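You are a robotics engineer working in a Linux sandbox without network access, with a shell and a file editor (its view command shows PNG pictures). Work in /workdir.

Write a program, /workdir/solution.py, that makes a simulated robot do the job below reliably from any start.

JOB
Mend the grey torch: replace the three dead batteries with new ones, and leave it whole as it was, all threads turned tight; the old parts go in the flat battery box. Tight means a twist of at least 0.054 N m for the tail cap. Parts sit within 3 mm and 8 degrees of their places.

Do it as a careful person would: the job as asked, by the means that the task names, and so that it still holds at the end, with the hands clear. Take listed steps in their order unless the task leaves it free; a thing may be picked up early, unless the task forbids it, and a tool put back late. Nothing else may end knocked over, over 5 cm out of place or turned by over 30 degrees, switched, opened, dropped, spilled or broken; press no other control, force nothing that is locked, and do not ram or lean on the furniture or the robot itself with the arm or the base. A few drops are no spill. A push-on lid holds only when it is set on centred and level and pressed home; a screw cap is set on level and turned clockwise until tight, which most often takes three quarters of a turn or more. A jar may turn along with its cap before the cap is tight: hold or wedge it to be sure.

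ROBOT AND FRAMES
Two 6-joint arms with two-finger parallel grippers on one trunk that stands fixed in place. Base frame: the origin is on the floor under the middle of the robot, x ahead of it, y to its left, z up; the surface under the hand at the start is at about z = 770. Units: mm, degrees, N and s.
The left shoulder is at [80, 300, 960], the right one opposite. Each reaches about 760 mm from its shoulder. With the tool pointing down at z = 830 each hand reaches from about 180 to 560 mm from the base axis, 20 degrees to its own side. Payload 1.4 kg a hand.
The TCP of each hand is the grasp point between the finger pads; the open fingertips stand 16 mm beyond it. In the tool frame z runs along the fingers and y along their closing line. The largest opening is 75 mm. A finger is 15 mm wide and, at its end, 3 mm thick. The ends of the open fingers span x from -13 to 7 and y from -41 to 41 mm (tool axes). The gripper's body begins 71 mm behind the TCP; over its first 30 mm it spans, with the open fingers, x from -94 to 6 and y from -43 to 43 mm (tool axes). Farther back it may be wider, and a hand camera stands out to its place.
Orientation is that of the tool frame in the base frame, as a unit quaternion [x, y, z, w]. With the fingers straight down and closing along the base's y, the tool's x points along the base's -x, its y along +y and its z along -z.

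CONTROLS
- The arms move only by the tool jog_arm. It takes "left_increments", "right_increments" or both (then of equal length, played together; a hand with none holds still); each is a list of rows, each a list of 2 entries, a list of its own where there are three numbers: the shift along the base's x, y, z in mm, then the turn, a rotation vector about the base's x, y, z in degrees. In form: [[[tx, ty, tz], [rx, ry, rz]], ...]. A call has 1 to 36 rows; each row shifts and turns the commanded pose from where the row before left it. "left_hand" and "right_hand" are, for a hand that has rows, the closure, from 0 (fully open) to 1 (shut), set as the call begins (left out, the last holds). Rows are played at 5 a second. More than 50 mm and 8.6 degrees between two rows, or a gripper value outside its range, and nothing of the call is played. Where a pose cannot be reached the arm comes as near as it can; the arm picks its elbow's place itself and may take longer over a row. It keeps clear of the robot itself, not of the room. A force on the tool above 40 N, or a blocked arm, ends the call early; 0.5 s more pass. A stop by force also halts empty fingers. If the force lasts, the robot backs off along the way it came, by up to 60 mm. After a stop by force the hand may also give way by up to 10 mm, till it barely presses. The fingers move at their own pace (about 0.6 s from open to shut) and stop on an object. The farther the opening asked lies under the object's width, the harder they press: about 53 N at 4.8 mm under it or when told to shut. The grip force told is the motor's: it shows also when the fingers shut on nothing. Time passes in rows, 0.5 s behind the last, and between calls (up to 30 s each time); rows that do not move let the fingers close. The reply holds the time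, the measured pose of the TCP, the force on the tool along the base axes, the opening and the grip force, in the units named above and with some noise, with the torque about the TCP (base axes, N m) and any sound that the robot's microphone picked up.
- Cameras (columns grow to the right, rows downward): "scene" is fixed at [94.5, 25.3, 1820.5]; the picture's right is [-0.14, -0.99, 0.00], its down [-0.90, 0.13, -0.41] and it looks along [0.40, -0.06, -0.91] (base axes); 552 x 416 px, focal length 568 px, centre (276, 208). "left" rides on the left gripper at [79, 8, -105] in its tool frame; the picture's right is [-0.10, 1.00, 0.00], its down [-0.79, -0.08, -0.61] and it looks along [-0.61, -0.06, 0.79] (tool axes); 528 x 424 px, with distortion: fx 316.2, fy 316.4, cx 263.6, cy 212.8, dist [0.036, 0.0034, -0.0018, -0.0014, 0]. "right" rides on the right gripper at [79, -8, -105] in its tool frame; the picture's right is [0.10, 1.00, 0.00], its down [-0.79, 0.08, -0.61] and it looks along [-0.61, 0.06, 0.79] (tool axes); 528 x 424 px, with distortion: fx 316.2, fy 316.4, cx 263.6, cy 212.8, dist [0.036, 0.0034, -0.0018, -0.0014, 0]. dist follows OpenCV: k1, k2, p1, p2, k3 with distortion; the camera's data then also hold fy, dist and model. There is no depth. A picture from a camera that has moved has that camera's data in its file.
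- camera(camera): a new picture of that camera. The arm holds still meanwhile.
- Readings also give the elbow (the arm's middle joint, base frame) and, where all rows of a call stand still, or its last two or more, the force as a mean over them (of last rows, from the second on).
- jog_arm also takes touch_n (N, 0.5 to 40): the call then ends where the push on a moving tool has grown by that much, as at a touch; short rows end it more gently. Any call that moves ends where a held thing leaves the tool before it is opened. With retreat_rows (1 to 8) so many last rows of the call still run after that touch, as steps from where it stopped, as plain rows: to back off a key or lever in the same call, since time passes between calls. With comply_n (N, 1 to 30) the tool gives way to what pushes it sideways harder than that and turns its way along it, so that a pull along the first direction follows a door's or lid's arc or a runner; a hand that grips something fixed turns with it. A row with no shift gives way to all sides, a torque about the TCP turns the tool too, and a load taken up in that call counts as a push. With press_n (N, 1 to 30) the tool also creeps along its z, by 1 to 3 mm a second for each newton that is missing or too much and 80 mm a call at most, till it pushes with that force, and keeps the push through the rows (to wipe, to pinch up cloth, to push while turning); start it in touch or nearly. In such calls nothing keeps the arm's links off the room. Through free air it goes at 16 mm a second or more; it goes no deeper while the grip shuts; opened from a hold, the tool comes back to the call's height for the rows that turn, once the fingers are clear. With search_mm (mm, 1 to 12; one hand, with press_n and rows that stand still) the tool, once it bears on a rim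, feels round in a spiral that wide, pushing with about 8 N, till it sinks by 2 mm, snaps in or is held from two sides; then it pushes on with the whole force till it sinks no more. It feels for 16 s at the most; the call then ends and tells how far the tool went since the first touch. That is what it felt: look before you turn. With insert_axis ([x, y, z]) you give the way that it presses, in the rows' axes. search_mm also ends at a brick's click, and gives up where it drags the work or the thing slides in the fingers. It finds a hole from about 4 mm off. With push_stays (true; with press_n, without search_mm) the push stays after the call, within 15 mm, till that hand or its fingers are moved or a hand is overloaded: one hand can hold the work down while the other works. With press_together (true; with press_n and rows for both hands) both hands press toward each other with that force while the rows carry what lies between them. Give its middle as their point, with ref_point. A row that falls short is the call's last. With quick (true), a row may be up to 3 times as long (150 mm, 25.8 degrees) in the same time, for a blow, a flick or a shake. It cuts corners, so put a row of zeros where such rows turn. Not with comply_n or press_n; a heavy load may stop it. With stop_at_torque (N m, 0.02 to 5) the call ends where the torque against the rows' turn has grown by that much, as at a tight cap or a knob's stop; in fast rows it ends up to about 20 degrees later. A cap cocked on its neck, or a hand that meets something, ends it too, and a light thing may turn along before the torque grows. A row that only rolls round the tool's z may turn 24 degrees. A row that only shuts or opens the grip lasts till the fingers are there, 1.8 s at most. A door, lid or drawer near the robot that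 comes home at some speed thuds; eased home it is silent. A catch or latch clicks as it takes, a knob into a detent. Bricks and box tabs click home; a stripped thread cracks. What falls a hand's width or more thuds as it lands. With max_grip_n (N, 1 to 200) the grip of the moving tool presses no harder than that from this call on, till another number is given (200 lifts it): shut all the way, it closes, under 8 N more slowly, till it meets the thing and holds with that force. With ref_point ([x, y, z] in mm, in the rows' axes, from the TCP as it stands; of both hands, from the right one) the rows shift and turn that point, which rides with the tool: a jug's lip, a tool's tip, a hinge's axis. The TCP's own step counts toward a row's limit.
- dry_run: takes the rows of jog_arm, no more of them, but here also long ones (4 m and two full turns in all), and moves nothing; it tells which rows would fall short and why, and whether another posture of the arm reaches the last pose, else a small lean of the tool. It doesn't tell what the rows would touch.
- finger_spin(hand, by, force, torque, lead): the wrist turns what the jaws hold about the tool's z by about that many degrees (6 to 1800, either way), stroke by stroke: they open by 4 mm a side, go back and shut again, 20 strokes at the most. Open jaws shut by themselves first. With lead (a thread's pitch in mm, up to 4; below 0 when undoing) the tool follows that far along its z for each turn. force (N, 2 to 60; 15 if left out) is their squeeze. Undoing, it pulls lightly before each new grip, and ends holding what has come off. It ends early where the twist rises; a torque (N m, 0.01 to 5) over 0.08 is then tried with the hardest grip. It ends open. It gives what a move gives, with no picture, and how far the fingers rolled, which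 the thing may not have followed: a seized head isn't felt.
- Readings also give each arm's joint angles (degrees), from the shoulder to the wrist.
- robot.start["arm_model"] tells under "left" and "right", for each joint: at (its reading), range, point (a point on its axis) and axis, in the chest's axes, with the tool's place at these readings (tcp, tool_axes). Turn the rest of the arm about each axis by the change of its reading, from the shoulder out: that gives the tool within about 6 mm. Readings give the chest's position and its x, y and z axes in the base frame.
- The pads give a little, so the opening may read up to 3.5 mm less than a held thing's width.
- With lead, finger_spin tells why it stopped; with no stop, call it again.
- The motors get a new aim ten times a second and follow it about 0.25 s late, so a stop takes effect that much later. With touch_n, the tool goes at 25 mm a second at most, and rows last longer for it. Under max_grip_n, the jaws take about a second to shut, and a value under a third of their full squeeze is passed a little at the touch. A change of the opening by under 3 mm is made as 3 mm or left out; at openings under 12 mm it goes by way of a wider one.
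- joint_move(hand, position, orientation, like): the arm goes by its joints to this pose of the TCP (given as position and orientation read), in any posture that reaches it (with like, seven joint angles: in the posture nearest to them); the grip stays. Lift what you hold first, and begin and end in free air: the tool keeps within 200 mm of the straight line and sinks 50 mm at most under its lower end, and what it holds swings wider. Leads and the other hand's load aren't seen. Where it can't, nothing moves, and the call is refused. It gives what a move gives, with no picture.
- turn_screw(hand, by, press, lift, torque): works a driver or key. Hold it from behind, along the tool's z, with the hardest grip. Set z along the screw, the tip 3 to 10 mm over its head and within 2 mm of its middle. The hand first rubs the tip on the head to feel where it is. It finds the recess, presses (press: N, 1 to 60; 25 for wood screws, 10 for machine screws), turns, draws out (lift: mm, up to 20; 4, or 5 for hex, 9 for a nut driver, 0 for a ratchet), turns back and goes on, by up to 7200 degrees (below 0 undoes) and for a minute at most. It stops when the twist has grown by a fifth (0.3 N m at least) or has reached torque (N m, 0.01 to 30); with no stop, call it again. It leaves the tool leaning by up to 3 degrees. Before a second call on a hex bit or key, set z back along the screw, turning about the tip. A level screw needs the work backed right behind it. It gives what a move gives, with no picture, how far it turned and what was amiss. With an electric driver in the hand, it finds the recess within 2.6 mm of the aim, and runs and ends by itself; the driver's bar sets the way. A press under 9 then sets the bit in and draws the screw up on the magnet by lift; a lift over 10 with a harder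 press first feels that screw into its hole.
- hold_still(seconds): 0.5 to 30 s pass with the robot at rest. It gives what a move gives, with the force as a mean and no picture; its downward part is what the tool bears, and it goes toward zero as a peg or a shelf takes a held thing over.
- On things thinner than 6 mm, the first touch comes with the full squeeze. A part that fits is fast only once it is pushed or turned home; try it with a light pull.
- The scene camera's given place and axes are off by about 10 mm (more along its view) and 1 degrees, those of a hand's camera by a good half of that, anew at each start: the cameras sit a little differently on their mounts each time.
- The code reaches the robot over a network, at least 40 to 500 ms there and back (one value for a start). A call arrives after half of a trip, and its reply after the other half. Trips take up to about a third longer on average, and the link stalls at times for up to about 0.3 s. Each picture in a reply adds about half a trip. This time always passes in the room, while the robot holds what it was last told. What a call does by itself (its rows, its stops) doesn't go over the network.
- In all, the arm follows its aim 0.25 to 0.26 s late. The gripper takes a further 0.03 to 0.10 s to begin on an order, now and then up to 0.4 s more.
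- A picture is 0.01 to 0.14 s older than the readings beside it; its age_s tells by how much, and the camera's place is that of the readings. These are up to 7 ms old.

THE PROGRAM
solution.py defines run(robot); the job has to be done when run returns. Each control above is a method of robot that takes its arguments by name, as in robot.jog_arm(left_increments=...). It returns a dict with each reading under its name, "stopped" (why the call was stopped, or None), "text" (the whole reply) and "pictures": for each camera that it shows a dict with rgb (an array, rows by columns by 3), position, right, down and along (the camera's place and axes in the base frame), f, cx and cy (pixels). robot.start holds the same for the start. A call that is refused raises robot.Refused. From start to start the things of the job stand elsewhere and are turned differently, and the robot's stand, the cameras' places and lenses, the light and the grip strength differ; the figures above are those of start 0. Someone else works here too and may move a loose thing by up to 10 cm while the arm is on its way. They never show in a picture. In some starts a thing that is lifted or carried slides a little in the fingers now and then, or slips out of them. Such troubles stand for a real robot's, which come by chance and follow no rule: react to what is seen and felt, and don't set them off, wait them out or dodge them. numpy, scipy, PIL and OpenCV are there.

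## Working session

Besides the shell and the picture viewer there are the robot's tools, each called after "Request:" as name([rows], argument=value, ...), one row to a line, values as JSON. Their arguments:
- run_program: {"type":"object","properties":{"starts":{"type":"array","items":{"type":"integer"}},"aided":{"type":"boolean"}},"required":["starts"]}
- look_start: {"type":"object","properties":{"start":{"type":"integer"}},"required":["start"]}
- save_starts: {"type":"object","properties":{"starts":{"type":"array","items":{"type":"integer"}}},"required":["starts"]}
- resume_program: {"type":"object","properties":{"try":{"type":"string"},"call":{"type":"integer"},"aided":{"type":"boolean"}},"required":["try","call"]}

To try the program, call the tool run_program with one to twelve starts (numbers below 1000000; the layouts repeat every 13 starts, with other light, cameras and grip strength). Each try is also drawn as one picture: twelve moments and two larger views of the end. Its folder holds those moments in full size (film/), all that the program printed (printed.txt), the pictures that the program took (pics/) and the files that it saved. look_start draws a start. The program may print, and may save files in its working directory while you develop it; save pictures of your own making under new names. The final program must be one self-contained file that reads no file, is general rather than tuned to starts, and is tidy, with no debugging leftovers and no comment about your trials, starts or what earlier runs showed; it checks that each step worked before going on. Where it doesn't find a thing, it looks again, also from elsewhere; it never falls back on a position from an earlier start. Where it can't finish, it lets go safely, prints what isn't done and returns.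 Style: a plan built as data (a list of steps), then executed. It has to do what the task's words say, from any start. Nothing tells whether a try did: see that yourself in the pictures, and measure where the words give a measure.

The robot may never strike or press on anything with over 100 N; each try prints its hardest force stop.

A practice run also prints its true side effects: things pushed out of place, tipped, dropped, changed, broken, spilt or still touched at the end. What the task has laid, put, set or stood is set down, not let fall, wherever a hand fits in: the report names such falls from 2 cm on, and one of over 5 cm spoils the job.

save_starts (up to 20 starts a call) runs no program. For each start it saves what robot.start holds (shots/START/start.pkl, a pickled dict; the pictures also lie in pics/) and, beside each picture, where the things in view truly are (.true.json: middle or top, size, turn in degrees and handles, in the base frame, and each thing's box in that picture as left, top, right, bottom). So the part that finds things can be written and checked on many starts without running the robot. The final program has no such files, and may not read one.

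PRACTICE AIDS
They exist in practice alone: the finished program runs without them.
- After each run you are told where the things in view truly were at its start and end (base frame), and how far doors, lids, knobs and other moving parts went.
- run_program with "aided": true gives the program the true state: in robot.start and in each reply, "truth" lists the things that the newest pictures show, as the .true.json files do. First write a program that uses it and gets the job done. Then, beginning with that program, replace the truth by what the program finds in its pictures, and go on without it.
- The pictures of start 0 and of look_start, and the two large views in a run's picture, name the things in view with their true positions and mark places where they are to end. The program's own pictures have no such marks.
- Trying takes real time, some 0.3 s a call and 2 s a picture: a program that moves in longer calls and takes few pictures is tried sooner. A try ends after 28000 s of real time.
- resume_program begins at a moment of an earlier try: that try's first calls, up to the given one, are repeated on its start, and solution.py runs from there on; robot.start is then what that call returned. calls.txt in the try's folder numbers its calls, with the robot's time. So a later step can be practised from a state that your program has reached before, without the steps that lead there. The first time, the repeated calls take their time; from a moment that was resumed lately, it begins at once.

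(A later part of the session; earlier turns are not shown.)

```bash
cd /workdir && cat src/64_handling.py
```

```text
    # -- finding things

    def look_at(self, arm, target, way, distance):
        """A picture of a place, taken as nearly along a given way as may be."""
        def eye(across, along, roll, far):
            gaze = np.stack([across, along, -np.ones_like(roll)], -1)
            return back(frame(target, gaze, heading(roll)), far) @ inv(GAZE)

        def lay_out(*values):
            tool = eye(*values)
            height = carry(tool, TIP * EZ)[:, 2] - self.room.top
            return (angle((tool @ GAZE)[:, :3, 2], way) / 8 + np.abs(values[3] - distance) / 50
                    + shortfall(height, distance - 170, distance - 165)), [{arm: tool}]

        goal = eye(*self.choose([(-1, 1.5), (-1.2, 1.2), (-150, 150), (distance, distance + 90)],
                                lay_out, None, None, "look"))
        self.make_way(arm.other, goal, back(goal, -80))
        self.travel(arm, goal)
        return arm.look()

    def scan(self, arm, target, distance=310):
        """Pictures of a part of the table from three sides."""
        if arm.load is None and arm.width < 70:
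            arm.jaws(75)
        target = np.r_[target[:2], self.room.top]
        outward = azimuth(target - arm.pivots[0])
        return [self.look_at(arm, target, heading(outward + side, -68), distance)
                for side in (-85, 0, 85)]

    def fit_resting(self, thing, guess, views, spread=4.0):
        upright = abs(guess[2, 2]) > 0.7
        about = frame(guess[:3, 3], EZ, guess[:3, 0 if upright else 2])
        turns = [0.3, 0.3, 0] if upright else [0, 1, spread]
        return fit_shape(thing.shape, guess, [spread, spread, 1.5] + turns, views, about)

    def spot(self, thing, views):
        """Search pictures for a resting thing, and note its place if it is there."""
        allowed = (MAP[..., 0] > self.room.edge) & self.room.before_card(MAP)
        for each in self.things:
            if each is not thing and each.holder is None:
                allowed &= norm((MAP - each.at[:3, 3])[..., :2]) > 9
        shape, top, guesses = thing.shape, self.room.top, []
        length = shape.high - shape.low
        if shape in (TORCH_SHAPE, CAP_SHAPE):
            guesses = [(back(where, shape.high), match) for where, match
                       in sightings(views, power_symbol, (9, 9), top + length, allowed, 3)]
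        for where, match in sightings(views, thing.likeness, (length, 2 * shape.radius),
                                      top + shape.radius, allowed, 2):
            guesses += [(back(frame(where[:3, 3], way * where[:3, 0], EZ),
                              (shape.low + shape.high) / 2), match) for way in (1, -1)]
        fits = [self.fit_resting(thing, guess, views) for guess, match in guesses if match > 0.2]
        print("  spot", thing.name, [round(float(m), 2) for _, m in guesses], [(w[:3, 3].round(), round(float(s), 2)) for w, s in fits])  #D
        axis = EZ
        if thing.at is not None:               # it has most likely not gone far, nor turned round
            axis = thing.at[:3, 2]
            fits = [(where, strength - norm((where - thing.at)[:2, 3]) / 3000)
                    for where, strength in fits]
        where, strength = max(fits, key=lambda fit: fit[1] + 0.1 * fit[0][:3, 2] @ axis,
                              default=(None, 0))
        found = strength > (CELL_FOUND if shape in (DEAD_SHAPE, FRESH_SHAPE) else FOUND)
        if found:
            thing.seen_at(where)
        return found

    def find(self, thing):
        """Look for a resting thing where it was last, and then all over the table."""
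        places = [] if thing.at is None else [thing.at[:2, 3]]
        for place in places + [(380, 200), (400, 20), (400, -160), (400, 370)]:
            arm = max(self.arms, key=lambda arm: arm.sign * place[1] + 200 * (arm.load is None))
            if self.spot(thing, self.scan(arm, place)):
                thing.doubt = 360
                return
        raise Lost(thing)

    def fit_held(self, thing, guess, views):
        """A thing slides and swivels between the fingers. One picture tells its distance
        poorly, so the likeliest place on the ray is taken."""
        def fit(slide, swivel):
            start = pivot @ spin(swivel * EY) @ inv(pivot) @ back(guess, slide)
            where, strength = fit_shape(thing.shape, start, np.r_[shifts, turns], views, pivot)
            ray = unit(where[:3, 3] - views[0].camera[:3, 3])
            way, miss = np.array([ray, (where - start)[:3, 3]]) @ tool[:3, :3] / shifts
            return moved(where, -ray * (way @ miss) / (way @ way)), strength

        def best(slides, swivels):
            return max(itertools.starmap(fit, grid(slides, swivels)), key=lambda each: each[1])

        lengthwise, tool = np.abs(thing.grip[:3, 2]), thing.holder.at
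        own, pivot = views[0].side == thing.holder.side, back(tool, -8)
        shifts = np.hypot([2, 1, 1.5] if own else 2.5, 3.5 * lengthwise * (1 - EY))
        turns = [1, 3, 1] * (1 - lengthwise)
        near = best([0], [0, 10, 20] if own and thing.grasp is BY_BARREL else [0])
        if near[1] > 0.45 or not thing.shape.fins or thing.grasp is BY_ENDS:
            return near
        far = best([-12, -6, 0, 6, 12], [-20, -10, 0, 10, 20])
        return far if far[1] > max(near[1] + 0.1, 0.38) else near

    def measure(self, thing, view, needed=True):
        """Correct a thing's pose from a picture in which it should be about where expected.
        Returns how strongly it shows there."""
        if thing.holder is None:
            fit, guess, least = self.fit_resting, thing.at, FOUND * 0.8
        else:
            fit, guess, least = self.fit_held, thing.holder.at @ thing.squared(), FOUND / 2
        turned, doubt, shift = 0, 0, np.zeros(3)
        if thing.shape.fins:
            turned, doubt, shift = fit_turn(thing.shape, guess, np.hypot(thing.doubt, 5), view)
        where, strength = moved(guess, shift) @ twirl(turned), 1
        own = thing.holder is not None and thing.holder.side == view.side
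        if not (own and thing.grasp is BY_ENDS):   # that grasp leaves nothing else in doubt
            where, strength = fit(thing, where, [view])
        print("  measure", TAP.n, view.side[0], thing.name, gap(where, thing.at).round(1), round(float(strength), 2), *([f"turn {turned:.0f}+-{doubt:.0f} err", TAP.phase(where)] if doubt else []))  #D
        if strength > least:
            thing.seen_at(where)
            thing.doubt = doubt
            if thing.holder is not None:
                thing.grip = thing.sighted if own else thing.grip @ twirl(turned)
        elif needed:
            raise Lost(thing)
        return strength * (strength > least)

    def measure_both(self, *points):
        """Find how a point of the left hand's load stands to one of the right hand's load.
        Each camera counts for little along its own line of sight. Returns the last picture."""
        def places():
            return np.array([carry(arm.load.at, point) for arm, point in zip(self.arms, points)])

        spans, weights = [np.subtract(*places())], [np.eye(3) / 3 ** 2]
        for view in self.left.look(), self.right.look():
            strength = min([self.measure(arm.load, view, needed=False) for arm in self.arms])
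            if strength:
                rays, blur = unit(places() - view.camera[:3, 3]), max(0.6, 0.2 / strength ** 2)
                spans.append(np.subtract(*places()))
                weights.append(inv(blur ** 2 * np.eye(3) + 3 ** 2 * rays.T @ rays))
        span = inv(sum(weights)) @ sum(map(np.dot, weights, spans))
        work = self.right.load
        print("  both", *[(s @ work.at[:3, :3]).round(1) for s in spans + [span]])  #D
        work.seen_at(moved(work.at, np.subtract(*places()) - span))
        return view

    # -- taking and leaving things

    def close_in(self, arm, thing, goal, within, distances=(55, 30, 0)):
        """Bring the open fingers around a thing by sight; goal() is the pose for that.
        Returns the last picture."""
        self.travel(arm, back(goal(), distances[0]))
        self.measure(thing, arm.look())
        for here, there in zip(distances, distances[1:]):
            arm.settle(back(goal(), here), 6 if there else 4)
            arm.go(back(goal(), there), 3, pace=10)
            view = arm.look()
            self.measure(thing, view)
        arm.settle(goal(), within)
        return view

    def grip(self, arm, thing, grasp):
        if abs(arm.jaws(0, grasp.force) - grasp.width) > 3:
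            print("  grip", arm.width)  #D
            arm.jaws(grasp.opening)
            arm.back_off(40)
            raise Trouble(f"the {arm.side} hand got no proper hold of the {thing.name}")
        print("  grip", TAP.n, thing.name, arm.width)  #D
        thing.grasp = grasp

    def choose_grip(self, arm, thing, grasp, cost):
        """The swivel and share with which to lift a thing; cost(where, tool) rates the grips."""
        def lay_out(swivel, share):
            tool = aim(thing.at, grasp.grip(share), swivel)
            return (cost(thing.at, tool) + angle((tool + tool @ GAZE)[:, :3, 2], -EZ) / 40
                    + tips_above(table, tool, grasp.opening),
                    [{arm: each} for each in (tool, back(tool, 55), raised(tool, 40))])

        table = min(self.room.top, thing.at[2, 3] - thing.shape.radius)
        return self.choose([(-180, 180), (0, 1)], lay_out, grasp.opening, [thing],
                           f"pick up the {thing.name}")

    def pick(self, arm, thing, grasp, cost=no_cost):
        """Lift a resting thing."""
        def goal():
            return aim(thing.at, grasp.grip(share), swivel)

        swivel, share = self.choose_grip(arm, thing, grasp, cost)
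        self.make_way(arm.other, goal(), back(goal(), 70))
        arm.jaws(grasp.opening)
        self.close_in(arm, thing, goal, grasp.within)
        self.grip(arm, thing, grasp)
        if grasp is BY_MIDDLE and arm.width < grasp.width - 0.25:   # only the very tips have it
            arm.jaws(grasp.width + 6)
            thing.place = raised(thing.place, -1.5)
            arm.settle(goal(), grasp.within)
            self.grip(arm, thing, grasp)
        thing.pass_to(arm)
        arm.go(raised(arm.at, 40), pace=6)

    def put_down(self, arm, cost=no_cost):
        """Set an arm's load, if any, on bare table. cost(where) tells which spots are best."""
        def lay_out(x, y, rise, bearing, swivel, share):
            where = placed(x, y, height, bearing, 90 * upright)
            tool = aim(raised(where, np.maximum(rise, 0)), thing.grip, swivel)
            later = aim(where, next_grasp.grip(share), swivel * upright)
            return (cost(where) + self.crowding(thing, where) + 5 * np.abs(tool[:, 2, 1])
                    + tips_above(self.room.top - 2, tool, arm.width + 12) + np.maximum(rise, 0),
                    [{arm: each} for each in (tool, back(tool, 55), raised(tool, 40))]
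                    + [{thing.taker: later}, {thing.taker: back(later, 55)}])

        thing = arm.load
        if thing is None:
            return
        upright = thing.usual in UPRIGHT and bool(thing.grip[2, 2] < -0.55)
        next_grasp = FOR_RIGHTING if thing.usual is BY_CAP and not upright else thing.usual
        height = self.room.top + (-thing.shape.low if upright else thing.shape.radius)
        x, y, rise, bearing, swivel, _ = self.choose(
            [(self.room.edge, 520), (-220, 420), (-20, 10), (-180, 180),
             (-180, 180) if upright else (-12, 12), (0, 1)],
            lay_out, thing.usual.opening, [thing], f"set down the {thing.name}")
        where = placed(x, y, height + max(rise, 0), bearing, 90 * upright)
        self.set_down(arm, aim(where, thing.grip, swivel))

    def crowding(self, thing, where):
        """A cost for leaving a thing near others, or where it may roll off the table."""
        balls = place_balls(where, thing.shape.balls)
        gaps = [(self.room.leeway(balls[..., :3]) - balls[..., 3]).min(-1)]
        gaps += [ball_gap(balls, place_balls(each.at, each.shape.balls)) - 8
                 for each in self.things if each is not thing and each.holder is None]
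        brink = np.maximum(self.room.edge + 110 - where[:, 0, 3], 0) / 60
        return shortfall(np.min(gaps, 0), 8, 40) + brink + np.abs(where[:, 1, 2])

    def set_down(self, arm, goal):
        """Lower the load to the tool pose goal. The fingers first fence it in till it is still."""
        thing = arm.load
        self.make_way(arm.other, goal, back(goal, 70))
        self.travel(arm, raised(goal, 35))
        where = goal @ thing.grip
        self.check_grip(arm)
        goal = where @ inv(thing.grip)
        arm.go(raised(goal, 5), 1.5, pace=8)
        arm.settle(raised(goal, 0.5), 0.8, tries=5)
        thing.pass_to(None)
        width = arm.width
        arm.jaws(width + 5)
        arm.play([], 6)
        arm.jaws(min(width + 16, 75))
        arm.back_off(50)
        self.measure(thing, arm.look())

    def check_grip(self, arm):
        """Look how the load lies in the fingers."""
        self.measure(arm.load, arm.look(), needed=False)

    def meet(self, thing, poses, what, cost=no_cost, slope=(-70, 70), tilts=(0,)):
        """Take a held thing to where the other hand can work on it, also after some tilts.

        poses(where, swivel, share) lists the poses that this hand has to take if the thing is
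        at where. swivel and share are free to choose; the best ones are returned."""
        def holding(x, y, z, bearing, elevation, swivel, tilt=0):
            return aim(placed(x, y, z, bearing, elevation + tilt), thing.grip, swivel)

        def lay_out(*values):
            tools = [holding(*values[:6], tilt) for tilt in tilts]
            moments = [{arm: tool, arm.other: other} for tool in tools
                       for other in poses(tool @ thing.grip, *values[6:])]
            (tool, other), where = moments[0].values(), tools[0] @ thing.grip
            moments += [{arm: each[arm], arm.other: back(each[arm.other], 55)}
                        for each in (moments[0], moments[len(moments) // len(tilts) - 1])]
            backhanded = 6 * np.maximum(arm.other.sign * other[:, 1, 2], 0)
            return (self.room.peril(where[:, :3, 3]) + backhanded + cost(where, other),
                    moments + [{arm: back(tool, 45)}])

        arm = thing.holder
        ranges = [(max(self.room.edge, 220), 440), (-120, 140), (850, 1000), (-180, 180), slope,
                  (-100, 100), (-180, 180), (0, 1)]
        try:
            values = self.choose(ranges, lay_out, 45, [each.load for each in self.arms], what)
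        except OutOfReach:
            if thing.grasp is thing.usual:     # it has shifted in the fingers, and is taken afresh
                self.put_down(arm)
            raise
        tool = holding(*values[:6])
        self.make_way(arm.other, tool)
        self.travel(arm, tool)
        arm.settle(tool, 2)
        self.check_grip(arm)
        return values[6:]

    def hand_over(self, thing, grasp, cost=no_cost):
        def poses(where, swivel, share):
            return [aim(where, grasp.grip(share), swivel)]

        def cramped(where, tool):
            room = finger_gap((tool, grasp.width, grasp.opening),
                              (where @ inv(thing.grip), giver.width, giver.width + 20))
            return cost(where, tool) + np.maximum(3 - room, 0) ** 2 / 2

        giver, taker = thing.holder, thing.holder.other
        choice = self.meet(thing, poses, f"hand over the {thing.name}", cramped)
        taker.jaws(grasp.opening)
        self.close_in(taker, thing, lambda: poses(thing.at, *choice)[0], grasp.within)
        self.grip(taker, thing, grasp)
        thing.pass_to(taker)
        self.let_go(giver)

    def let_go(self, arm):
        """Leave a thing to the other hand."""
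        self.relax()
        arm.jaws(min(arm.width + 20, 75))
        arm.back_off(45)

    def bring_near(self, thing, arm):
        """Lift a thing in whatever way it allows, and set it down where it is easy to take."""
        def cost(where, tool):
            return 9 * (1 + (inv(tool) @ where)[:, 2, 2]) * (usual in UPRIGHT)

        shape, usual = thing.shape, thing.usual
        anyhow = Grasp((shape.low + shape.high) / 2, TIP - shape.radius / 2, [(-180, 180)],
                       usual.opening - min(self.squeeze, 7), usual.width, usual.force)
        for helper in arm, arm.other:
            with suppress(OutOfReach):
                self.choose_grip(helper, thing, anyhow, cost)
                self.put_down(helper)
                self.pick(helper, thing, anyhow, cost)
                return self.put_down(helper)

    def hold(self, arm, thing, grasp, cost=no_cost):
        """See to it that an arm has a thing in a certain grasp."""
        if arm.load is thing and thing.grasp is grasp:
            return
        self.put_down(arm)
        if thing.holder is not None:
            return self.hand_over(thing, grasp, cost)
        try:
            self.pick(arm, thing, grasp, cost)
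        except OutOfReach:
            self.bring_near(thing, arm)
            raise

    def recover(self, trouble):
        """Part the hands, and look for what has slipped from them or is not where it was."""
        for arm in self.arms:
            arm.anchor()
        if self.room is None:
            return
        self.squeeze += 4 * isinstance(trouble, OutOfReach)
        if isinstance(trouble, Lost) and trouble.thing in self.things and not trouble.thing.holder:
            self.missing.add(trouble.thing)
        self.left.held_width = self.right.held_width = 0
        self.relax()
        for arm in self.arms:
            if arm.load is not None and arm.width < 4:
                self.missing.add(arm.load)
                arm.load.pass_to(None)
        for arm in sorted(self.arms, key=lambda arm: arm.load is not None):
            if arm.load is None:
                arm.jaws(min(arm.width + 6, 75))
            if self.clearance({arm: arm.true_q[None], arm.other: arm.other.true_q}) < 12:
                if arm.load is not None and arm.other.load is None:
                    arm.go(raised(arm.at, 40), pace=8)
                else:
                    arm.back_off(45)
        for arm in self.arms:
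            if arm.load is not None and arm.width < arm.load.grasp.width - 5:
                self.put_down(arm)
            arm.held_width = arm.width
        for thing in list(self.missing):
            self.find(thing)
            self.missing.remove(thing)
```

```bash
cd /workdir && cat src/62_motion.py; grep -n "END\|FAILED\|--- seed" /tmp/m1.txt /tmp/m2.txt | cut -c1-120; grep -A14 "seed 4" /tmp/m1.txt | cut -c1-200
```

```text
    # -- keeping clear

    def clearance(self, postures, width=None, touched=None):
        """The room left around arms in the given postures, many at once. With touched, a list
        of things that are worked on, the fingers may meet those, the table and each other."""
        balls = [arm.balls(q, arm.width if width is None or arm.load else width, arm.load)
                 for arm, q in postures.items()]
        resting = [place_balls(thing.at, thing.shape.balls) for thing in self.things
                   if thing.holder is None and thing not in (touched or [])]
        gaps, recoil = [], 10 * (touched is not None and len(balls) == 2)
        for (body, tips), q in zip(balls, postures.values()):
            for part in (body, tips) if np.ndim(q) > 1 else ():
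                gaps.append((self.room.distance(part[..., :3]) - part[..., 3]).min(-1))
                gaps += [ball_gap(part, np.vstack(resting)) - recoil] if resting else []
                if part is body or touched is None:
                    gaps.append((part[..., 2] - part[..., 3]).min(-1) - self.room.top)
        if len(balls) == 2:
            pairs = list(itertools.product(*balls))
            gaps += [ball_gap(*pair) for pair in (pairs if touched is None else pairs[:3])]
            gaps.append(ball_gap(*(body[..., :7, :] for body, _ in balls)) - FOREARMS_APART)
        return np.min(gaps, 0)

    def choose(self, ranges, lay_out, width, touched, what):
        """The values within ranges that suit best.

        lay_out(*values) gives, for many values at once, a cost and a list of moments, each
        a dict of tool poses by arm. All moments have to be in reach and clear."""
        def rate(values):
            cost, moments = lay_out(*values.T)
            moments = [{arm: arm.inverse(tool) for arm, tool in each.items()} for each in moments]
            margin = np.min([np.minimum(arm.margin(q), WRIST_SWING - np.abs(q[:, 4] - 90))
                             for each in moments for arm, q in each.items()], 0)
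            way = sum(norm(q - arm.q) for arm, q in moments[0].items())
            cost = cost + shortfall(margin, 3, 14) + way / 300
            total = np.full(len(values), np.inf)
            for batch in np.array_split(np.argsort(cost), len(values) // 100):
                if cost[batch[0]] < np.sort(total)[9]:
                    room = np.min([self.clearance({arm: q[batch] for arm, q in each.items()},
                                                  width, touched) for each in moments], 0)
                    total[batch] = cost[batch] + shortfall(room + self.squeeze, 1, 16)
            return total

        (low, high), random = np.array(ranges, float).T, self.random
        values = random.uniform(low, high, (min(200 * 3 ** len(ranges), 12000), len(ranges)))
        for scatter in (0.08, 0.05, 0.025, 0.012, 0):
            total = rate(values)
            best = values[np.argsort(total)[:10]]
            nearby = best + scatter * (high - low) * random.normal(size=(40,) + best.shape)
            values = np.clip(np.vstack([best, *nearby]), low, high)
        print("  choose", what, best[0], round(total.min(), 2))  #D
        globals()["WHY"] = lambda v=best[0]: explain(self, lay_out, v, width, touched)  #D
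        if total.min() >= UNFIT:
            WHY()  #D
            raise OutOfReach(f"there is no room or reach to {what}")
        return best[0]

    def travel(self, arm, goal):
        """Go to a pose through free air, by way of other postures where need be."""
        def route(*stops):
            stops = [start, *stops, end]
            return np.array([q for a, b in zip(stops, stops[1:]) for q in [a] + arm.swing(b, a)])

        def mouth_up(path):
            tools = arm.forward(path)
            axes = (tools @ arm.load.grip)[:, :3, 2]
            lifts = np.maximum(angle(axes, EZ) - 86, 0)[:, None] * unit(np.cross(axes, EZ))
            return arm.inverse(pose(tools[:, :3, 3], turn(lifts) @ tools[:, :3, :3]))

        def keeps(values, ample, way):
            """Whether values are ample, or grow along the way from either end."""
            needed = np.minimum(values[0] + way, values[-1] + way[-1] - way)
            return (values + 2 > np.minimum(needed, ample)).all()

        def is_free(path, ample):
            path = np.linspace(path[:-1], path[1:], 3, axis=1).reshape(-1, 6)
            room = self.clearance({arm: path, arm.other: arm.other.true_q})
            way = np.r_[0, np.cumsum(norm(np.diff(path, axis=0)))]
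            return (keeps(room, ample, 0.7 * way) and keeps(arm.margin(path), 3, 0.05 * way)
                    and np.diff(way).max() < 15)

        start, end, random = arm.true_q, arm.solve(goal), self.random
        escapes = [[arm.inverse(moved(back(tool, away), [0, arm.sign * aside, rise]))
                    for away, aside, rise in grid([0, 40], [0, 50], [0, 40, 90])]
                   for tool in (arm.at, goal)]
        paths = [route()] + [route(*stops) for stops in itertools.product(*escapes)]
        for scatter in np.linspace(8, 30, 500):
            middle = random.normal(random.dirichlet([1, 1, 1]) @ [start, end, HOME], scatter)
            paths.append(route(random.choice(escapes[0]), middle, random.choice(escapes[1])))
        for hanging in random.normal(HOME[:5], [20, 10, 10, 10, 10], (100, 5)):
            paths.append(route(random.choice(escapes[0]), np.r_[hanging, start[5]],
                               np.r_[hanging, end[5]], random.choice(escapes[1])))
        paths.sort(key=len)
        spills = arm.load is not None and arm.load.spills
        path = next((path for ample in (22, 6) for path in (map(mouth_up, paths) if spills else paths)
                     if is_free(path, ample)), None)
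        if path is None:
            print("    way", start.round(), end.round(), self.clearance({arm: route(), arm.other: arm.other.true_q}).round())  #D
            raise Trouble(f"the {arm.side} hand finds no free way")
        arm.follow(path[1:], 3)

    def make_way(self, arm, *goals):
        """Take an arm out of the way of the other one, which is to take the given poses."""
        def gaps(q):
            mine = np.concatenate(arm.balls(q, arm.width, arm.load), -2)
            return np.array([ball_gap(balls, busy.reshape(-1, 4)) for balls in mine])

        busy = np.hstack(arm.other.balls(arm.other.inverse(np.array(goals)), 50, arm.other.load))
        if gaps(arm.true_q[None]) > 45:
            return
        if arm.load is None:
            return self.travel(arm, arm.forward(HOME))

        def aside(x, y, z, yaw):
            return pose(np.stack([x, y, z], -1), turn(np.multiply.outer(yaw, EZ)) @ arm.at[:3, :3])

        def lay_out(*values):
            tool = aside(*values)
            return (shortfall(gaps(arm.inverse(tool)), 45, 60) + self.room.peril(tool[:, :3, 3])
                    + norm(tool[:, :3, 3] - arm.at[:3, 3]) / 200), [{arm: tool}]

        self.travel(arm, aside(*self.choose([(200, 480), (-350, 350), (850, 980), (-60, 60)],
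                                            lay_out, None, None, "make way")))

    def tilt_together(self, about, degrees):
        """Turn both hands as one, so that the z axis of the pose about rises, and back again.
        Toward the end the left hand draws away along that axis, to make up for its lag."""
        left, right = self.arms
        middle, start, beside = pose(about[:3, 3]), right.at, left.at
        for share, away in (0.33, 0), (0.67, 0), (1, 0), (0.67, 0), (0.33, 2), (0, 9):
            relative = inv(start) @ moved(beside, away * about[:3, 2])
            tilt = spin(share * degrees * unit(np.cross(about[:3, 2], EZ)))
            goal = middle @ tilt @ inv(middle) @ start
            path = right.line([goal], 4)
            left.play(left.leading(left.solve(right.forward(path) @ relative)), 2,
                      right.leading(path))
            print("  tilt", TAP.n, gap(inv(right.at) @ left.at, relative))  #D
            left.settle(right.at @ relative, 2.5)

    def press(self, force, point, rows=3):
        """Have the left hand push on what the right one holds, and that one push back."""
        left, right = (np.linspace(arm.command, arm.q + arm.bias
                                   + arm.strain(arm.true_q, arm.sign * force, point), rows + 1)[1:]
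                       for arm in self.arms)
        self.left.play(left, 2, right)

    def relax(self):
        self.press(np.zeros(3), np.zeros(3), 1)

/tmp/m1.txt:1:--- seed 0 layout 0 502
/tmp/m1.txt:10:END 0 1149 [-0. -1.  3.]
/tmp/m1.txt:11:--- seed 1 layout 1 281
/tmp/m1.txt:48:END 1 1197 [-0.  0.  3.]
/tmp/m1.txt:49:--- seed 2 layout 2 494
/tmp/m1.txt:58:END 2 1192 [0. 0. 3.]
/tmp/m1.txt:59:--- seed 3 layout 3 479
/tmp/m1.txt:68:END 3 1182 [-1.  0.  3.]
/tmp/m1.txt:69:--- seed 4 layout 4 429
/tmp/m1.txt:100:FAILED 4 put the carrier back
/tmp/m1.txt:101:END 4 890 [  47. -228.   83.]
/tmp/m1.txt:102:--- seed 5 layout 5 397
/tmp/m1.txt:105:END 5 1145 [-1.  0.  3.]
/tmp/m1.txt:106:--- seed 6 layout 6 265
/tmp/m1.txt:115:END 6 1160 [-1. -0.  3.]
/tmp/m1.txt:116:--- seed 7 layout 7 557
/tmp/m1.txt:119:END 7 1123 [ 0. -0.  3.]
/tmp/m2.txt:1:--- seed 8 layout 9 425
/tmp/m2.txt:10:END 8 1162 [-0. -1.  3.]
/tmp/m2.txt:11:--- seed 9 layout 10 251
/tmp/m2.txt:14:END 9 1180 [-0.  0.  3.]
/tmp/m2.txt:15:--- seed 10 layout 11 459
/tmp/m2.txt:30:END 10 1240 [-1.  0.  3.]
/tmp/m2.txt:31:--- seed 11 layout 0 83
/tmp/m2.txt:34:END 11 1187 [ 0. -1.  3.]
/tmp/m2.txt:35:--- seed 12 layout 1 363
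/tmp/m2.txt:38:END 12 1093 [0. 1. 3.]
/tmp/m2.txt:39:--- seed 13 layout 2 529
/tmp/m2.txt:48:END 13 1143 [-1.  0.  3.]
/tmp/m2.txt:49:--- seed 14 layout 3 92
/tmp/m2.txt:58:END 14 1229 [-1. -0.  3.]
--- seed 4 layout 4 429
put the carrier back: slip (431, 'carrier', array([365., -45.]))
  TROUBLE 431 ['carry_out', 'put_carrier_back', 'insert_carrier', 'close_in', 'travel', 'follow', 'play']
    cost [105.2] [ 480.  -350.   884.3  -27. ]
      [('right', array([ 17.,  44.,  92.,  46., 148., -60.]), np.float64(28.0))] room [17.5]
put the carrier back: there is no room or reach to make way
  TROUBLE 441 ['carry_out', 'recover', 'find', 'find', 'scan', 'look_at', 'make_way', 'choose']
    cost [105.12] [ 480.  -350.   976.6  -18.7]
      [('right', array([ 17.,  32.,  90.,  54., 148., -67.]), np.float64(28.0))] room [60.]
put the carrier back: there is no room or reach to make way
  TROUBLE 448 ['carry_out', 'recover', 'find', 'find', 'scan', 'look_at', 'make_way', 'choose']
    cost [104.98] [ 480.  -350.   980.   -18.4]
      [('right', array([ 17.,  31.,  90.,  54., 148., -68.]), np.float64(28.0))] room [60.5]
put the carrier back: there is no room or reach to make way
  TROUBLE 455 ['carry_out', 'recover', 'find', 'find', 'scan', 'look_at', 'make_way', 'choose']
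```

```bash
cd /workdir && cat src/80_plan.py; cat src/70_job.py
```

```text
# ---------------------------------------------------------------- the plan

def make_plan(job):
    """The steps: what each is called, what it does and, for those that must not be done
    twice, how to tell that it is done although it ended in trouble."""
    def loose(thing, wanted=True):
        return lambda: (thing in job.things) == wanted

    plan = [("calibrate the arms", job.calibrate, None),
            ("find the torch and the new cells", job.take_stock, None),
            ("take the torch", job.take_torch, None),
            ("unscrew the tail cap", job.unscrew_cap, loose(job.cap)),
            ("set the tail cap aside", job.park_cap, None),
            ("take out the carrier", job.take_out_carrier, loose(job.carrier))]
    for number, (dead, fresh) in enumerate(zip(job.dead, job.fresh), 1):
        plan += [(f"pull out dead cell {number}", partial(job.pull_cell, dead), loose(dead)),
                 (f"lay dead cell {number} aside", partial(job.put_down, job.left), None),
                 (f"fetch new cell {number}", partial(job.fetch_cell, fresh), None),
                 (f"put in new cell {number}", partial(job.put_in_cell, fresh), None)]
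    plan += [("put the carrier back", job.put_carrier_back, None),
             ("screw the tail cap tight", job.screw_cap, None),
             ("free the right hand", job.take_tail, None),
             ("find the flat battery box", job.find_box, None)]
    for number, (dead, berth) in enumerate(zip(job.dead, BERTHS), 1):
        plan += [(f"box dead cell {number}", partial(job.box_cell, dead, berth), loose(dead, False))]
    return plan + [("stand the torch up in its place", job.stand_torch, None),
                   ("take the hands clear", job.clear_hands, None)]


def carry_out(job, name, action, is_done):
    """Try a step again and again, and sort things out in between. Tells whether it worked."""
    trouble, job.squeeze = None, 0
    for attempt in range(9):
        try:
            if trouble is not None:
                job.recover(trouble)
            if is_done is None or not is_done():
                if attempt in (3, 6):
                    job.empty_hands()
                action()
            mark(name)  #D
            return True
        except (Trouble, ValueError) as error:
            trouble = error
            print(f"{name}: {trouble}")
            print("  TROUBLE", TAP.n, [f.name for f in traceback.extract_tb(error.__traceback__)])  #D
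    return False


def run(robot):
    job = Job(robot)
    plan = make_plan(job)
    while plan and carry_out(job, *plan[0]):
        plan.pop(0)
    if plan:
        job.missing.clear()
        carry_out(job, "let go", job.clear_hands, None)
        print("Not done:", "; ".join(name for name, _, _ in plan))
    else:
        print("The torch is mended, and its dead cells are in the flat battery box.")
# ---------------------------------------------------------------- the steps of the job

STROKE = 160                               # degrees by which one grip turns the cap
ON_CAP = back(BY_CAP.grip(0), MOUTH)       # the torch's pose in the hand that turns its cap
WORK_SIDE = heading(0, 22)                 # where the slot in work faces, in the right tool
TIGHT = 0.14                               # N m of twist, well over the 0.054 that are asked
TIPPING = -44                              # degrees by which the torch is tilted to empty it
# By how much the carrier stands out of the torch when it can be gripped, and when it is clear.
HALF_OUT, CLEAR = 32, 59
# How a part is fitted by feel: one edge dips in first and finds the wall, and then the part is
# set straight under a light push. Each stage gives the push toward the wall and inward, how far
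# behind the leading edge it bears, the slide and the tilt.
ENTERING = [(0, 4, 8, 0, 18), (3, 5, 8, 2, 18), (4, 6, 8, 1, 18), (3, 7, 8, 0, 13),
            (2, 7, 8, 0, 8), (2, 7, 12, 0, 4), (1, 7, 12, 0, 0), (0, 7, 12, 0, -4)]
CAPPING = [(0, 5, 0, 0, 16), (0, 11, 0, 0, 16), (3, 5, 0, 2, 16), (5, 5, 0, 2, 16),
           (6, 6, 0, 2, 16), (3, 6, 0, 0, 10), (3, 6, 0, 0, 5), (2, 6, 0, 0, 0), (0, 6, 0, 0, 0)]
SEATING = [(0, 4, 0, 0, 20), (3, 5, 0, 2, 20), (5, 5, 0, 2, 20), (7, 5, 0, 2, 20),
           (4, 7, 0, 0, 13), (3, 8, 5, 0, 7), (1, 13, 18, 0, 5), (0, 17, 20, 0, 4)]
EASING_OUT = [(0, -pull, 0, 0, dip) for pull in (5, 7, 9) for dip in (0, 2, 0, -2)]
# Where the dead cells go in the box, clear of the heap in its middle: x, y and bearing.
BERTHS = [(-30, -6, -73), (17.5, 23.5, -3), (32.5, -6, -85)]


def standing_out(torch, distance):
    """The pose of a carrier that stands out of the torch's mouth."""
    return back(torch, CARRIER_END - MOUTH - distance)


def dipped(site, place, dip):
    """A pose near a site, with its x axis tilted inward."""
    return site @ pose(place, turn(dip * EY))


def off_slot(carrier, tool):
    """A cost for coming at the carrier other than straight at a slot."""
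    return (wrap(azimuth(-(inv(carrier) @ tool)[:, :3, 2]), 120) / 10) ** 2


class Job(Body):
    """The right hand holds the work, and the left one works on it."""

    def __init__(self, robot):
        super().__init__(robot)
        left, right = self.arms
        self.torch = Thing("torch", TORCH_SHAPE, olive, right, BY_BARREL)
        self.cap = Thing("tail cap", CAP_SHAPE, olive, left, BY_CAP)
        self.paints = ["red"] * 3              # of the cells in the carrier's slots
        self.carrier = Thing("carrier", carrier_shape(self.paints), red_or_white, left, BY_WAIST)
        self.dead = [Thing("dead cell", DEAD_SHAPE, bright_red, right, grasp)
                     for grasp in (BY_NEAR_END, BY_NEAR_END, BY_FAR_END)]
        self.fresh = [Thing("new cell", RACKED_SHAPE, white, left, BY_MIDDLE) for _ in SLOTS]
        self.seats = [twirl(slot) @ pose(SEAT * EX) for slot in SLOTS]
        self.seating = None                    # the slot being filled, and the left hand's pose there
        self.torch_place = None                # where it stood,
        self.torch_grip = BY_TAIL.grip(0.5)    # and how it was lifted

    def take_stock(self):
        self.map_room()
        views = self.scan(self.right, [420, -60]) + self.scan(self.left, [380, 220])
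        self.spot_cells(views[3:])
        if not self.spot(self.torch, views):
            self.find(self.torch)
        self.things, self.torch_place = [self.torch, *self.fresh], self.torch.at

    def spot_cells(self, views):
        """Note which holes of the stand hold the new cells that have not been taken yet."""
        if not self.room.find_stand(views):
            raise Trouble("the stand with the new cells is not in sight")
        fits = [fit_shape(FILLED_HOLE, pose(hole), [3, 3, 1.5, 0, 0, 0], views)
                for hole in carry(self.room.stand, grid([-45, 0, 45], [-18, 18], [6]))]
        print("  cells", [(w[:3, 3].round(), round(float(s), 2)) for w, s in fits])  #D
        racked = [cell for cell in self.fresh if cell.shape is RACKED_SHAPE]
        fits = sorted(fits, key=lambda fit: -fit[1])[:len(racked)]
        places = sorted((where for where, strength in fits if strength > FOUND), key=lambda a: a[1, 3])
        for cell in racked[::-1]:
            if places:
                cell.place = places.pop()
            elif cell.holder is None and cell.grasp is not None:
                cell.shape = FRESH_SHAPE
            else:
                raise Trouble("a new cell is not in the stand")

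    def find(self, thing):
        if self.seating is not None and thing in self.fresh:
            return self.note_seated(thing)     # the check of its slot will tell if it is not there
        if thing.shape is RACKED_SHAPE:
            self.spot_cells(self.scan(self.left, self.room.stand[:3, 3]))
        if thing.shape is not RACKED_SHAPE:
            super().find(thing)

    def note_loose(self, part, grip):
        """Note that a part has come loose in the left hand."""
        part.place = self.left.at @ grip
        part.pass_to(self.left)
        self.things.append(part)

    def note_stowed(self, part):
        """Note that a part is no longer loose."""
        part.pass_to(None)
        self.things.remove(part)

    def empty_hands(self):
        """Set everything down, to take it afresh, unless a cell lies loose in the carrier."""
        if self.seating is None:
            for arm in self.arms:
                self.put_down(arm)

    def take_torch(self):
        torch = self.torch
        if torch.holder is None and torch.at[2, 2] > 0.7:
            self.pick(self.left, torch, BY_TAIL)
            self.torch_place, self.torch_grip = torch.place, torch.grip
        self.hold(self.right, torch, BY_BARREL)

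    def present_tail(self):
        """Hold the torch so that the left hand can turn about its axis. Returns that hand's
        pose as a function of its turn."""
        turns = grid([0, -0.5, -0.25, 0.25, 0.5]) * STROKE
        swivel, _ = self.meet(self.torch, lambda where, swivel, _: aim(where, ON_CAP, swivel + turns),
                              "turn the cap", slope=(30, 70))
        return lambda turned=0: aim(self.torch.at, ON_CAP, swivel + turned)

    def strokes(self, way):
        """Take grip after grip on the cap, and yield the path of a stroke for each.
        way is 1 to undo it and -1 to do it up."""
        self.take_torch()
        left, hand_pose = self.left, self.present_tail()
        turns = way * np.linspace(-STROKE / 2, STROKE / 2, 25)
        left.jaws(BY_CAP.opening)
        self.close_in(left, self.torch, lambda: hand_pose(turns[0]), 0.8, (55, 20))
        for _ in range(14):
            self.grip(left, self.cap, BY_CAP)
            yield left.solve(hand_pose(turns[1:]))
            left.jaws(BY_CAP.opening)
            left.follow(left.solve(hand_pose(turns[-2::-1])), 2)
            self.measure(self.torch, left.look())
            left.settle(hand_pose(turns[0]), 1)
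        raise Trouble("the tail cap turns without end")

    def comes_free(self, forces):
        """Pull the left hand straight back from the work, harder and harder, till it gives."""
        def distance():
            return carry(inv(left.at), work.at[:3, 3])[2]

        left, work, commands = self.left, self.right.load, [arm.command for arm in self.arms]
        before = distance()
        for force in forces:
            self.press(-force * left.at[:3, 2], carry(left.at, TIP * EZ))
            print("  pull", TAP.n, force, round(distance() - before, 1), left.width)  #D
            if distance() - before > 7 + force / 2:
                self.relax()
                left.back_off(25)
                return True
        left.play(commands[:1], 2, commands[1:])
        return False

    def unscrew_cap(self):
        left = self.left
        for path in self.strokes(1):
            left.follow(path, 2)
            if self.comes_free((5, 9)):
                break
        self.torch.shape, self.torch.spills = BODY_SHAPE, True
        self.note_loose(self.cap, BY_CAP.grip(0))
        left.back_off(30)

    def park_cap(self):
        self.put_down(self.left, lambda where: (450 - where[:, 1, 3]) / 200)

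    def take_out_carrier(self):
        """Let the carrier slide half out, against the left hand's shut fingers, and take it."""
        def waist(where, swivel, out):
            return aim(standing_out(where, out), BY_WAIST.grip(0), swivel)

        left, torch, carrier = self.left, self.torch, self.carrier
        self.put_down(left)
        self.hold(self.right, torch, BY_BARREL)
        swivel, _ = self.meet(
            torch, lambda where, swivel, _: [waist(where, swivel, out) for out in (CLEAR, HALF_OUT)],
            "take out the carrier", slope=(3, 6), tilts=(0, TIPPING))
        left.jaws(BY_WAIST.opening)
        self.close_in(left, torch, lambda: waist(torch.at, swivel, CLEAR), 1)
        left.jaws(6)
        self.tilt_together(torch.at, TIPPING)
        left.jaws(BY_WAIST.opening)
        self.measure(torch, left.look())
        left.go(waist(torch.at, swivel, HALF_OUT), 1, pace=6)
        left.look()  #D
        self.grip(left, carrier, BY_WAIST)
        self.draw_out(BY_WAIST.grip(0))
        self.note_loose(carrier, BY_WAIST.grip(0))
        torch.spills = False
        self.check_grip(left)

    def draw_out(self, grip):
        """Draw the carrier the rest of the way out of the torch, by feel where it binds."""
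        left, torch = self.left, self.torch
        site = inv(torch.at) @ left.at @ grip
        for _ in range(4):
            left.go(back(torch.at @ site, HALF_OUT - CLEAR - 15) @ inv(grip), pace=4)
            print("  drawn", TAP.n, self.place_in(site, grip).round(1))  #D
            if self.place_in(site, grip)[2] > CLEAR - HALF_OUT:
                return
            self.relax()
            self.feel_in(site, grip, EASING_OUT)
        self.let_go(left)
        raise Trouble("the carrier binds in the torch")

    # -- the cells

    def present_slot(self, paint):
        """Hold the carrier by its ends, with a slot that has such a cell to the work side."""
        def askew(grip):
            return np.array([angle((grip @ self.seats[slot])[..., :3, 0], WORK_SIDE)
                             for slot in slots])

        def cost(where, tool):
            return (askew(inv(tool) @ where).min(0) / 15) ** 2

        slots = [slot for slot, each in enumerate(self.paints) if each == paint]
        for _ in range(4):
            if self.carrier.holder is None:
                self.hold(self.left, self.carrier, BY_WAIST)
            self.hold(self.right, self.carrier, BY_ENDS, cost)
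            self.check_grip(self.right)
            print("  askew", askew(self.carrier.grip))  #D
            if askew(self.carrier.grip).min() < (21 if paint else 30):
                return slots[askew(self.carrier.grip).argmin()]
            self.hold(self.left, self.carrier, FOR_TURNING, off_slot)
        raise Trouble("the carrier does not turn the right way")

    def note_slot(self, slot, paint):
        self.paints[slot] = paint
        self.carrier.shape = carrier_shape(self.paints)

    def slot_down(self, slot):
        """A cost for holding the carrier so that a loose cell would roll out of a slot."""
        def cost(where, _):
            up, aside, _ = (where @ self.seats[slot])[:, 2, :3].T
            return 10 * np.maximum(0.2 + 0.55 * np.abs(aside) - up, 0)

        return cost

    def push(self, force):
        """Press the left fingertips straight ahead, against the work."""
        self.press(force * self.left.at[:3, 2], carry(self.left.at, TIP * EZ))

    def pull_cell(self, cell):
        def poses(where, _, share):
            return [where @ seat @ inv(facing(FROM_SLOT.grip(share)))]

        left, carrier, slot = self.left, self.carrier, self.present_slot("red")
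        seat = self.seats[slot]
        choice = self.meet(carrier, poses, "pull a cell", self.slot_down(slot))
        left.jaws(FROM_SLOT.opening + 12)
        view = self.close_in(left, carrier, lambda: back(poses(carrier.at, *choice)[0], 9), 1, (45, 0))
< truncated lines 318-359 >
    def feel_in(self, site, edge, stages):
        """Work an edge into a site. It ends early where nothing holds against the push."""
        left, work, place = self.left, self.right.load, self.place_in(site, edge)
        for aside, inward, behind, slide, dip in stages:
            force, point = (work.at @ site)[:3, :3] @ [aside, 0, -inward], carry(edge, -behind * EX)
            self.press(force, carry(left.at, point), 2)
            last, place = place, self.place_in(site, edge)
            if norm(place - last) > 14 or norm(place) > 26:
                print("  ran", TAP.n, aside, inward, place.round(1))  #D
                return self.relax()
            goal = dipped(work.at @ site, place + slide * EX, dip) @ inv(edge)
            self.lean_along(left.line([goal], 1.5), force, point)
            print("  feel", TAP.n, aside, inward, gap(inv(work.at @ site) @ left.at @ edge, np.eye(4)).round(1), norm(left.force).round(), norm(self.right.force).round())  #D
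            if inward != 5 or aside == 7: self.right.look()  #D

    def place_in(self, site, edge):
        return (inv(self.right.load.at @ site) @ self.left.at @ edge)[:3, 3]

    def withdraw(self, site, edge):
        """Take the left hand's load straight out of a site."""
        self.relax()
        outward = (self.right.load.at @ site)[:3, 2]
        self.left.go(moved(self.left.at, (20 - self.place_in(site, edge)[2]) * outward), pace=5)

    def stands_proud(self, slot):
        """By how much each end of a new cell stands out of its seat; infinite if it is not seen."""
        view = self.right.look()
        if self.paints[slot]:
            self.measure(self.carrier, view, needed=False)
        carrier = self.right.at @ self.carrier.grip
        seat = carrier @ self.seats[slot]
        view.hands, view.loads = [], [(carrier_shape([None] * 3), carrier)]
        where, strength = fit_shape(FRESH_SHAPE, seat @ pose([1, 0, SPRUNG]),
                                    [3, 0.5, 1.5, 0.5, 6, 0], [view], seat)
        print("  proud", TAP.n, carry(inv(seat) @ where, [-20 * EZ, 20 * EZ]).ravel().round(1), round(strength, 2), [t["now"] for t in TAP.things if "contact spring" in t["name"]])  #D
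        ends = carry(inv(seat) @ where, [-20 * EZ, 20 * EZ])[:, 0]
        if ends.max() < -3.3 or plus_end(where, view, in_slot=True) < max(0.08, 0.85 - strength):
            return np.full(2, np.inf)
        return ends

    def seat_cell(self, cell):
        """Dip a cell's plus end into the slot, slide it up to the contact, and press the other
        end down the spring. The fingers let go only when the spring holds it."""
        def poses(where, *_):
            return [dipped(where @ site, place, dip) @ inv(facing(cell.grip) @ PLUS_FACE)
                    for place, dip in (([-5, 0, 15], 20), ([-5, 0, 3], 20), ([0, 0, 0], 0))]

        left, carrier, slot = self.left, self.carrier, self.present_slot(None)
        site = back(self.seats[slot], -SPRUNG) @ PLUS_FACE
        self.hold(left, cell, BY_MIDDLE)
        self.check_grip(left)
        self.meet(carrier, poses, "put in a cell", self.slot_down(slot))
        self.close_in(left, carrier, lambda: poses(carrier.at)[0], 2, (35, 0))
        if plus_end(cell.at, self.measure_both(PLUS_FACE[:3, 3], site[:3, 3])) < -0.2:
            cell.grip = cell.sighted = cell.grip @ END_OVER_END
            self.put_down(left)
            raise Trouble("a new cell lay the other way round")
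        for tool, within in zip(poses(carrier.at), (1.2, 0.8)):
            left.go(tool, within, pace=3)
        self.right.look(), left.look()  #D
        edge = facing(cell.grip) @ PLUS_FACE
        self.seating = slot, inv(self.right.at) @ poses(carrier.at)[2]
        self.feel_in(site, edge, SEATING)
        self.relax()
        if self.stands_proud(slot).max() > 6.2:
            self.withdraw(site, edge)
            if self.place_in(site, edge)[2] < 13:
                self.comes_free((7, 12, 17))
            self.seating = None
            self.put_down(left)
            raise Trouble("a new cell does not go into its slot")
        self.seating = slot, inv(self.right.at) @ left.at
        self.note_seated(cell)
        left.jaws(FROM_SLOT.opening)
        left.back_off(14)

    def note_seated(self, cell):
        self.note_stowed(cell)
        self.note_slot(self.seating[0], "white")

    def put_in_cell(self, cell):
        """Seat a new cell, and press it home with the shut fingers where they let go of it."""
        if cell in self.things:
            self.seat_cell(cell)
        left, (slot, tool), along = self.left, self.seating, 0
        left.jaws(4)
        for force in 17, 20, 24:
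            goal = moved(self.right.at @ tool, along * (self.carrier.at @ self.seats[slot])[:3, 2])
            left.go(back(goal, 12), 0.8, pace=4)
            left.look()  #D
            for share in 0.2, 0.5, 1:
                if carry(inv(self.right.at @ tool), left.at[:3, 3])[2] < 6:
                    self.push(share * force)
                    print("  push", TAP.n, share * force, carry(inv(self.right.at @ tool), left.at[:3, 3]).round(1))  #D
            self.right.look()  #D
            self.relax()
            left.back_off(16)
            minus, plus = self.stands_proud(slot)
            if max(minus, plus) < 1.5:
                self.seating = None
                return
            along = 14 if plus > minus else -5
        if np.isfinite(plus):
            raise Trouble("a new cell stands out of its slot")
        self.seating = None
        self.note_slot(slot, None)
        self.things.append(cell)
        raise Lost(cell)

    # -- putting the torch together

    def insert_carrier(self):
        """Work the carrier's front end into the torch, and let it slide down from there. It is
        tilted toward one finger, as it would swivel between them the other way."""
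        def sideways(share):
            return facing(carrier.grip) @ twirl(np.where(share < 0.5, -90, 90))

        def mouth(where, swivel, share):
            return aim(back(where, -MOUTH), carrier.grip, swivel) @ sideways(share)

        def poses(where, swivel, share):
            return [dipped(mouth(where, swivel, share), place, dip) @ inv(sideways(share) @ FRONT_RIM)
                    for place, dip in (([8, 0, 12], 18), ([8, 0, -2], 18), ([12, 0, -25], 0))]

        left, torch, carrier = self.left, self.torch, self.carrier
        self.hold(left, carrier, BY_WAIST, off_slot)
        self.hold(self.right, torch, BY_BARREL)
        self.check_grip(left)
        swivel, share = self.meet(torch, poses, "put in the carrier", slope=(42, 65))
        self.close_in(left, torch, lambda: poses(torch.at, swivel, share)[0], 2, (40, 0))
        self.measure_both(-CARRIER_END * EZ, MOUTH * EZ)
        site, edge = inv(torch.at) @ mouth(torch.at, swivel, share), sideways(share) @ FRONT_RIM
        self.touch_down(site, edge, 8, 18)
        for stages in ENTERING, ENTERING[3:]:
            self.feel_in(site, edge, stages)
            self.relax()
            place = self.place_in(site, edge)
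            print("  sunk", TAP.n, place.round(1)), self.right.look(), TAP.rel("battery carrier")  #D
            astray = norm(place[:2] - [12, 0]) > 7
            if astray or place[2] < -14:
                break
        if astray or place[2] > -14:
            self.withdraw(site, edge)
            self.put_down(left)
            raise Trouble("the carrier does not go into the torch")
        self.note_stowed(carrier)
        torch.spills = True
        left.jaws(BY_WAIST.opening)
        left.back_off(45)

    def put_carrier_back(self):
        """Insert the carrier, and see that its tail end shows in the torch's mouth."""
        def contact(arm, reach):
            view = arm.look()
            self.measure(torch, view, needed=False)
            print("  contact", TAP.n, wide_contact(back(torch.at, -MOUTH - 3), view, reach)), TAP.rel("battery carrier")  #D
            return wide_contact(back(torch.at, -MOUTH - 3), view, reach)

        def poses(where, swivel, _):
            return [back(aim(where, ON_CAP, swivel), 30)]

        torch = self.torch
        if self.carrier in self.things:
            self.insert_carrier()
        self.hold(self.right, torch, BY_BARREL)
        if contact(self.right, 4) > 0.12:
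            return
        choice = self.meet(torch, poses, "look into the torch", slope=(35, 65))
        self.travel(self.left, poses(torch.at, *choice)[0])
        if contact(self.left, 12) < 0.12:
            self.find(self.carrier)
            self.things.append(self.carrier)
            torch.spills = False
            raise Trouble("the carrier has fallen beside the torch")

    def start_thread(self):
        """Dip the cap's lip into the mouth, slide it up to the wall, level the cap and turn it,
        all under a push against the carrier's spring."""
        def mouth():
            return frame(carry(torch.at, MOUTH * EZ), torch.at[:3, 2], hand_pose(STROKE / 2)[:3, 0])

        left, torch, cap = self.left, self.torch, self.cap
        self.hold(self.right, torch, BY_BARREL)
        self.hold(left, cap, BY_CAP)
        hand_pose = self.present_tail()
        self.check_grip(left)
        lip = frame(cap.grip[:3, 3], cap.grip[:3, 2], EX) @ pose(SPIGOT)
        self.close_in(left, torch, lambda: dipped(mouth(), [9, 0, 10], 16) @ inv(lip), 2, (30, 0))
        self.measure_both(SPIGOT * EZ, MOUTH * EZ)
        site = inv(torch.at) @ mouth()
        self.touch_down(site, lip, 9, 16)
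        self.feel_in(site, lip, CAPPING)
        self.right.look(), TAP.rel("tail cap")  #D
        for _ in range(4):
            print("  lip", TAP.n, self.place_in(site, cap.grip @ pose(SPIGOT * EZ)).round(1))  #D
            if norm(self.place_in(site, cap.grip @ pose(SPIGOT * EZ))) > 10:
                self.withdraw(site, lip)
                raise Trouble("the tail cap has slid off the torch's mouth")
            turns = twirl(np.linspace(0, -STROKE / 4, 8)[1:])
            self.lean_along(left.solve(left.at @ cap.grip @ turns @ inv(cap.grip)),
                            -6 * torch.at[:3, 2], cap.grip[:3, 3])
        self.right.look(), TAP.rel("tail cap")  #D
        if self.comes_free((0, 5, 9)):
            raise Trouble("the thread of the tail cap does not catch")
        self.note_stowed(cap)
        torch.shape, torch.spills = TORCH_SHAPE, False
        self.let_go(left)

    def turn_tight(self):
        """Do the cap up till both wrists feel its twist rise. Returns how far it has turned."""
        left, right, twists = self.left, self.right, []
        for path in self.strokes(-1):
            for part in np.split(path, 8):
                left.follow(part, 2)
                twists.append((right.moment - left.moment) @ left.at[:3, 2] / 2)
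                if twists[-1] > min(np.median(twists), 0.15) + TIGHT:
                    print("  twists", np.array(twists))  #D
                    self.let_go(left)
                    return len(twists) * STROKE / 8

    def screw_cap(self):
        just_set_on = self.cap in self.things
        if just_set_on:
            self.start_thread()
        if self.turn_tight() < STROKE and just_set_on:
            self.unscrew_cap()
            raise Trouble("the tail cap sat askew")

    def take_tail(self):
        """Have the left hand hold the torch in the way in which it lifted it."""
        def as_before(where, tool):
            return angle((inv(tool) @ where)[:, :3, 2], self.torch_grip[:3, 2]) / 4

        self.torch.taker, self.torch.usual = self.left, BY_TAIL
        self.hold(self.left, self.torch, BY_TAIL, as_before)
        self.check_grip(self.left)

    def stand_torch(self):
        self.take_tail()
        self.put_down(self.left, lambda where: norm(where[:, :2, 3] - self.torch_place[:2, 3]) / 3)

    # -- clearing away

    def find_box(self):
        places = [] if self.room.box is None else [self.room.box[:2, 3]]
        for place in places + [(520, -150), (540, -330)]:
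            if self.room.find_box(self.scan(self.right, place)):
                return
        raise Trouble("the flat battery box is not in sight")

    def box_cell(self, cell, berth):
        """Lay a dead cell in the box, as low down as the fingers fit in."""
        def tool(aside, height, dip, swivel):
            grip = cell.grip if cell.grip[0, 2] > 0 else cell.grip @ END_OVER_END
            lying = placed(*berth[:2], height, berth[2], dip) @ pose(np.multiply.outer(aside, EX))
            return self.room.box @ aim(lying, grip, swivel)

        def lay_out(aside, height, dip, swivel):
            goal = tool(aside, height, dip, swivel)
            balls = np.vstack([finger_balls(10), place_balls(cell.grip, cell.shape.balls)])
            to_heap, to_walls = room_in_box(place_balls(inv(self.room.box) @ goal, balls))
            drop = height - HEAP[0][2, 3]
            cramped = (np.maximum(12 - to_heap, 0) / 3) ** 2 + (np.maximum(3 - to_walls, 0) / 1.5) ** 2
            margin = np.minimum(*(right.margin(right.inverse(raised(goal, up))) for up in (0, 45)))
            return (cramped + (drop / 20) ** 4 + shortfall(drop - 0.37 * np.abs(dip), 2, 4)
                    + shortfall(margin, 7, 14)), [{right: raised(goal, 45)}]

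        right = self.right
        self.hold(right, cell, cell.usual)
        self.check_grip(right)
        choice = self.choose([(-5, 5), (-30, 0), (-35, 35), (-50, 50)], lay_out, None, None,
                             "reach into the box")
        print("  room", np.round(room_in_box(place_balls(inv(self.room.box) @ tool(*choice), np.vstack([finger_balls(10), place_balls(cell.grip, cell.shape.balls)]))), 1))  #D
        self.make_way(self.left, raised(tool(*choice), 45))
        self.travel(right, raised(tool(*choice), 45))
        for rise, within in (32, 3), (20, 1.2):
            view = right.look()
            self.measure(cell, view, needed=False)
            where, strength = fit_shape(BOX_SHAPE, self.room.box, [4, 4, 1, 0.3, 0.3, 2], [view])
            print("  box", TAP.n, gap(where, self.room.box).round(1), strength)  #D
            if strength < FOUND:
                self.find_box()
                raise Trouble("the flat battery box was not where it should be")
            self.room.box = where
            right.settle(raised(tool(*choice), (right.at - tool(*choice))[2, 3]), within)
            right.go(raised(tool(*choice), rise), pace=3)
        way_out = right.solve(raised(tool(*choice), np.arange(5, 46, 5)))
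        self.note_stowed(cell)
        for rise in 12, 6, 0:
            right.go_on(raised(tool(*choice), rise))
        right.look()  #D
        right.jaws(12.7)
        right.follow(way_out, 2)
        right.look(), TAP.tr("dead battery", "flat battery box")  #D

    def clear_hands(self):
        for arm in self.arms:
            self.put_down(arm)
            self.travel(arm, arm.forward(HOME))
            arm.jaws(75)
```

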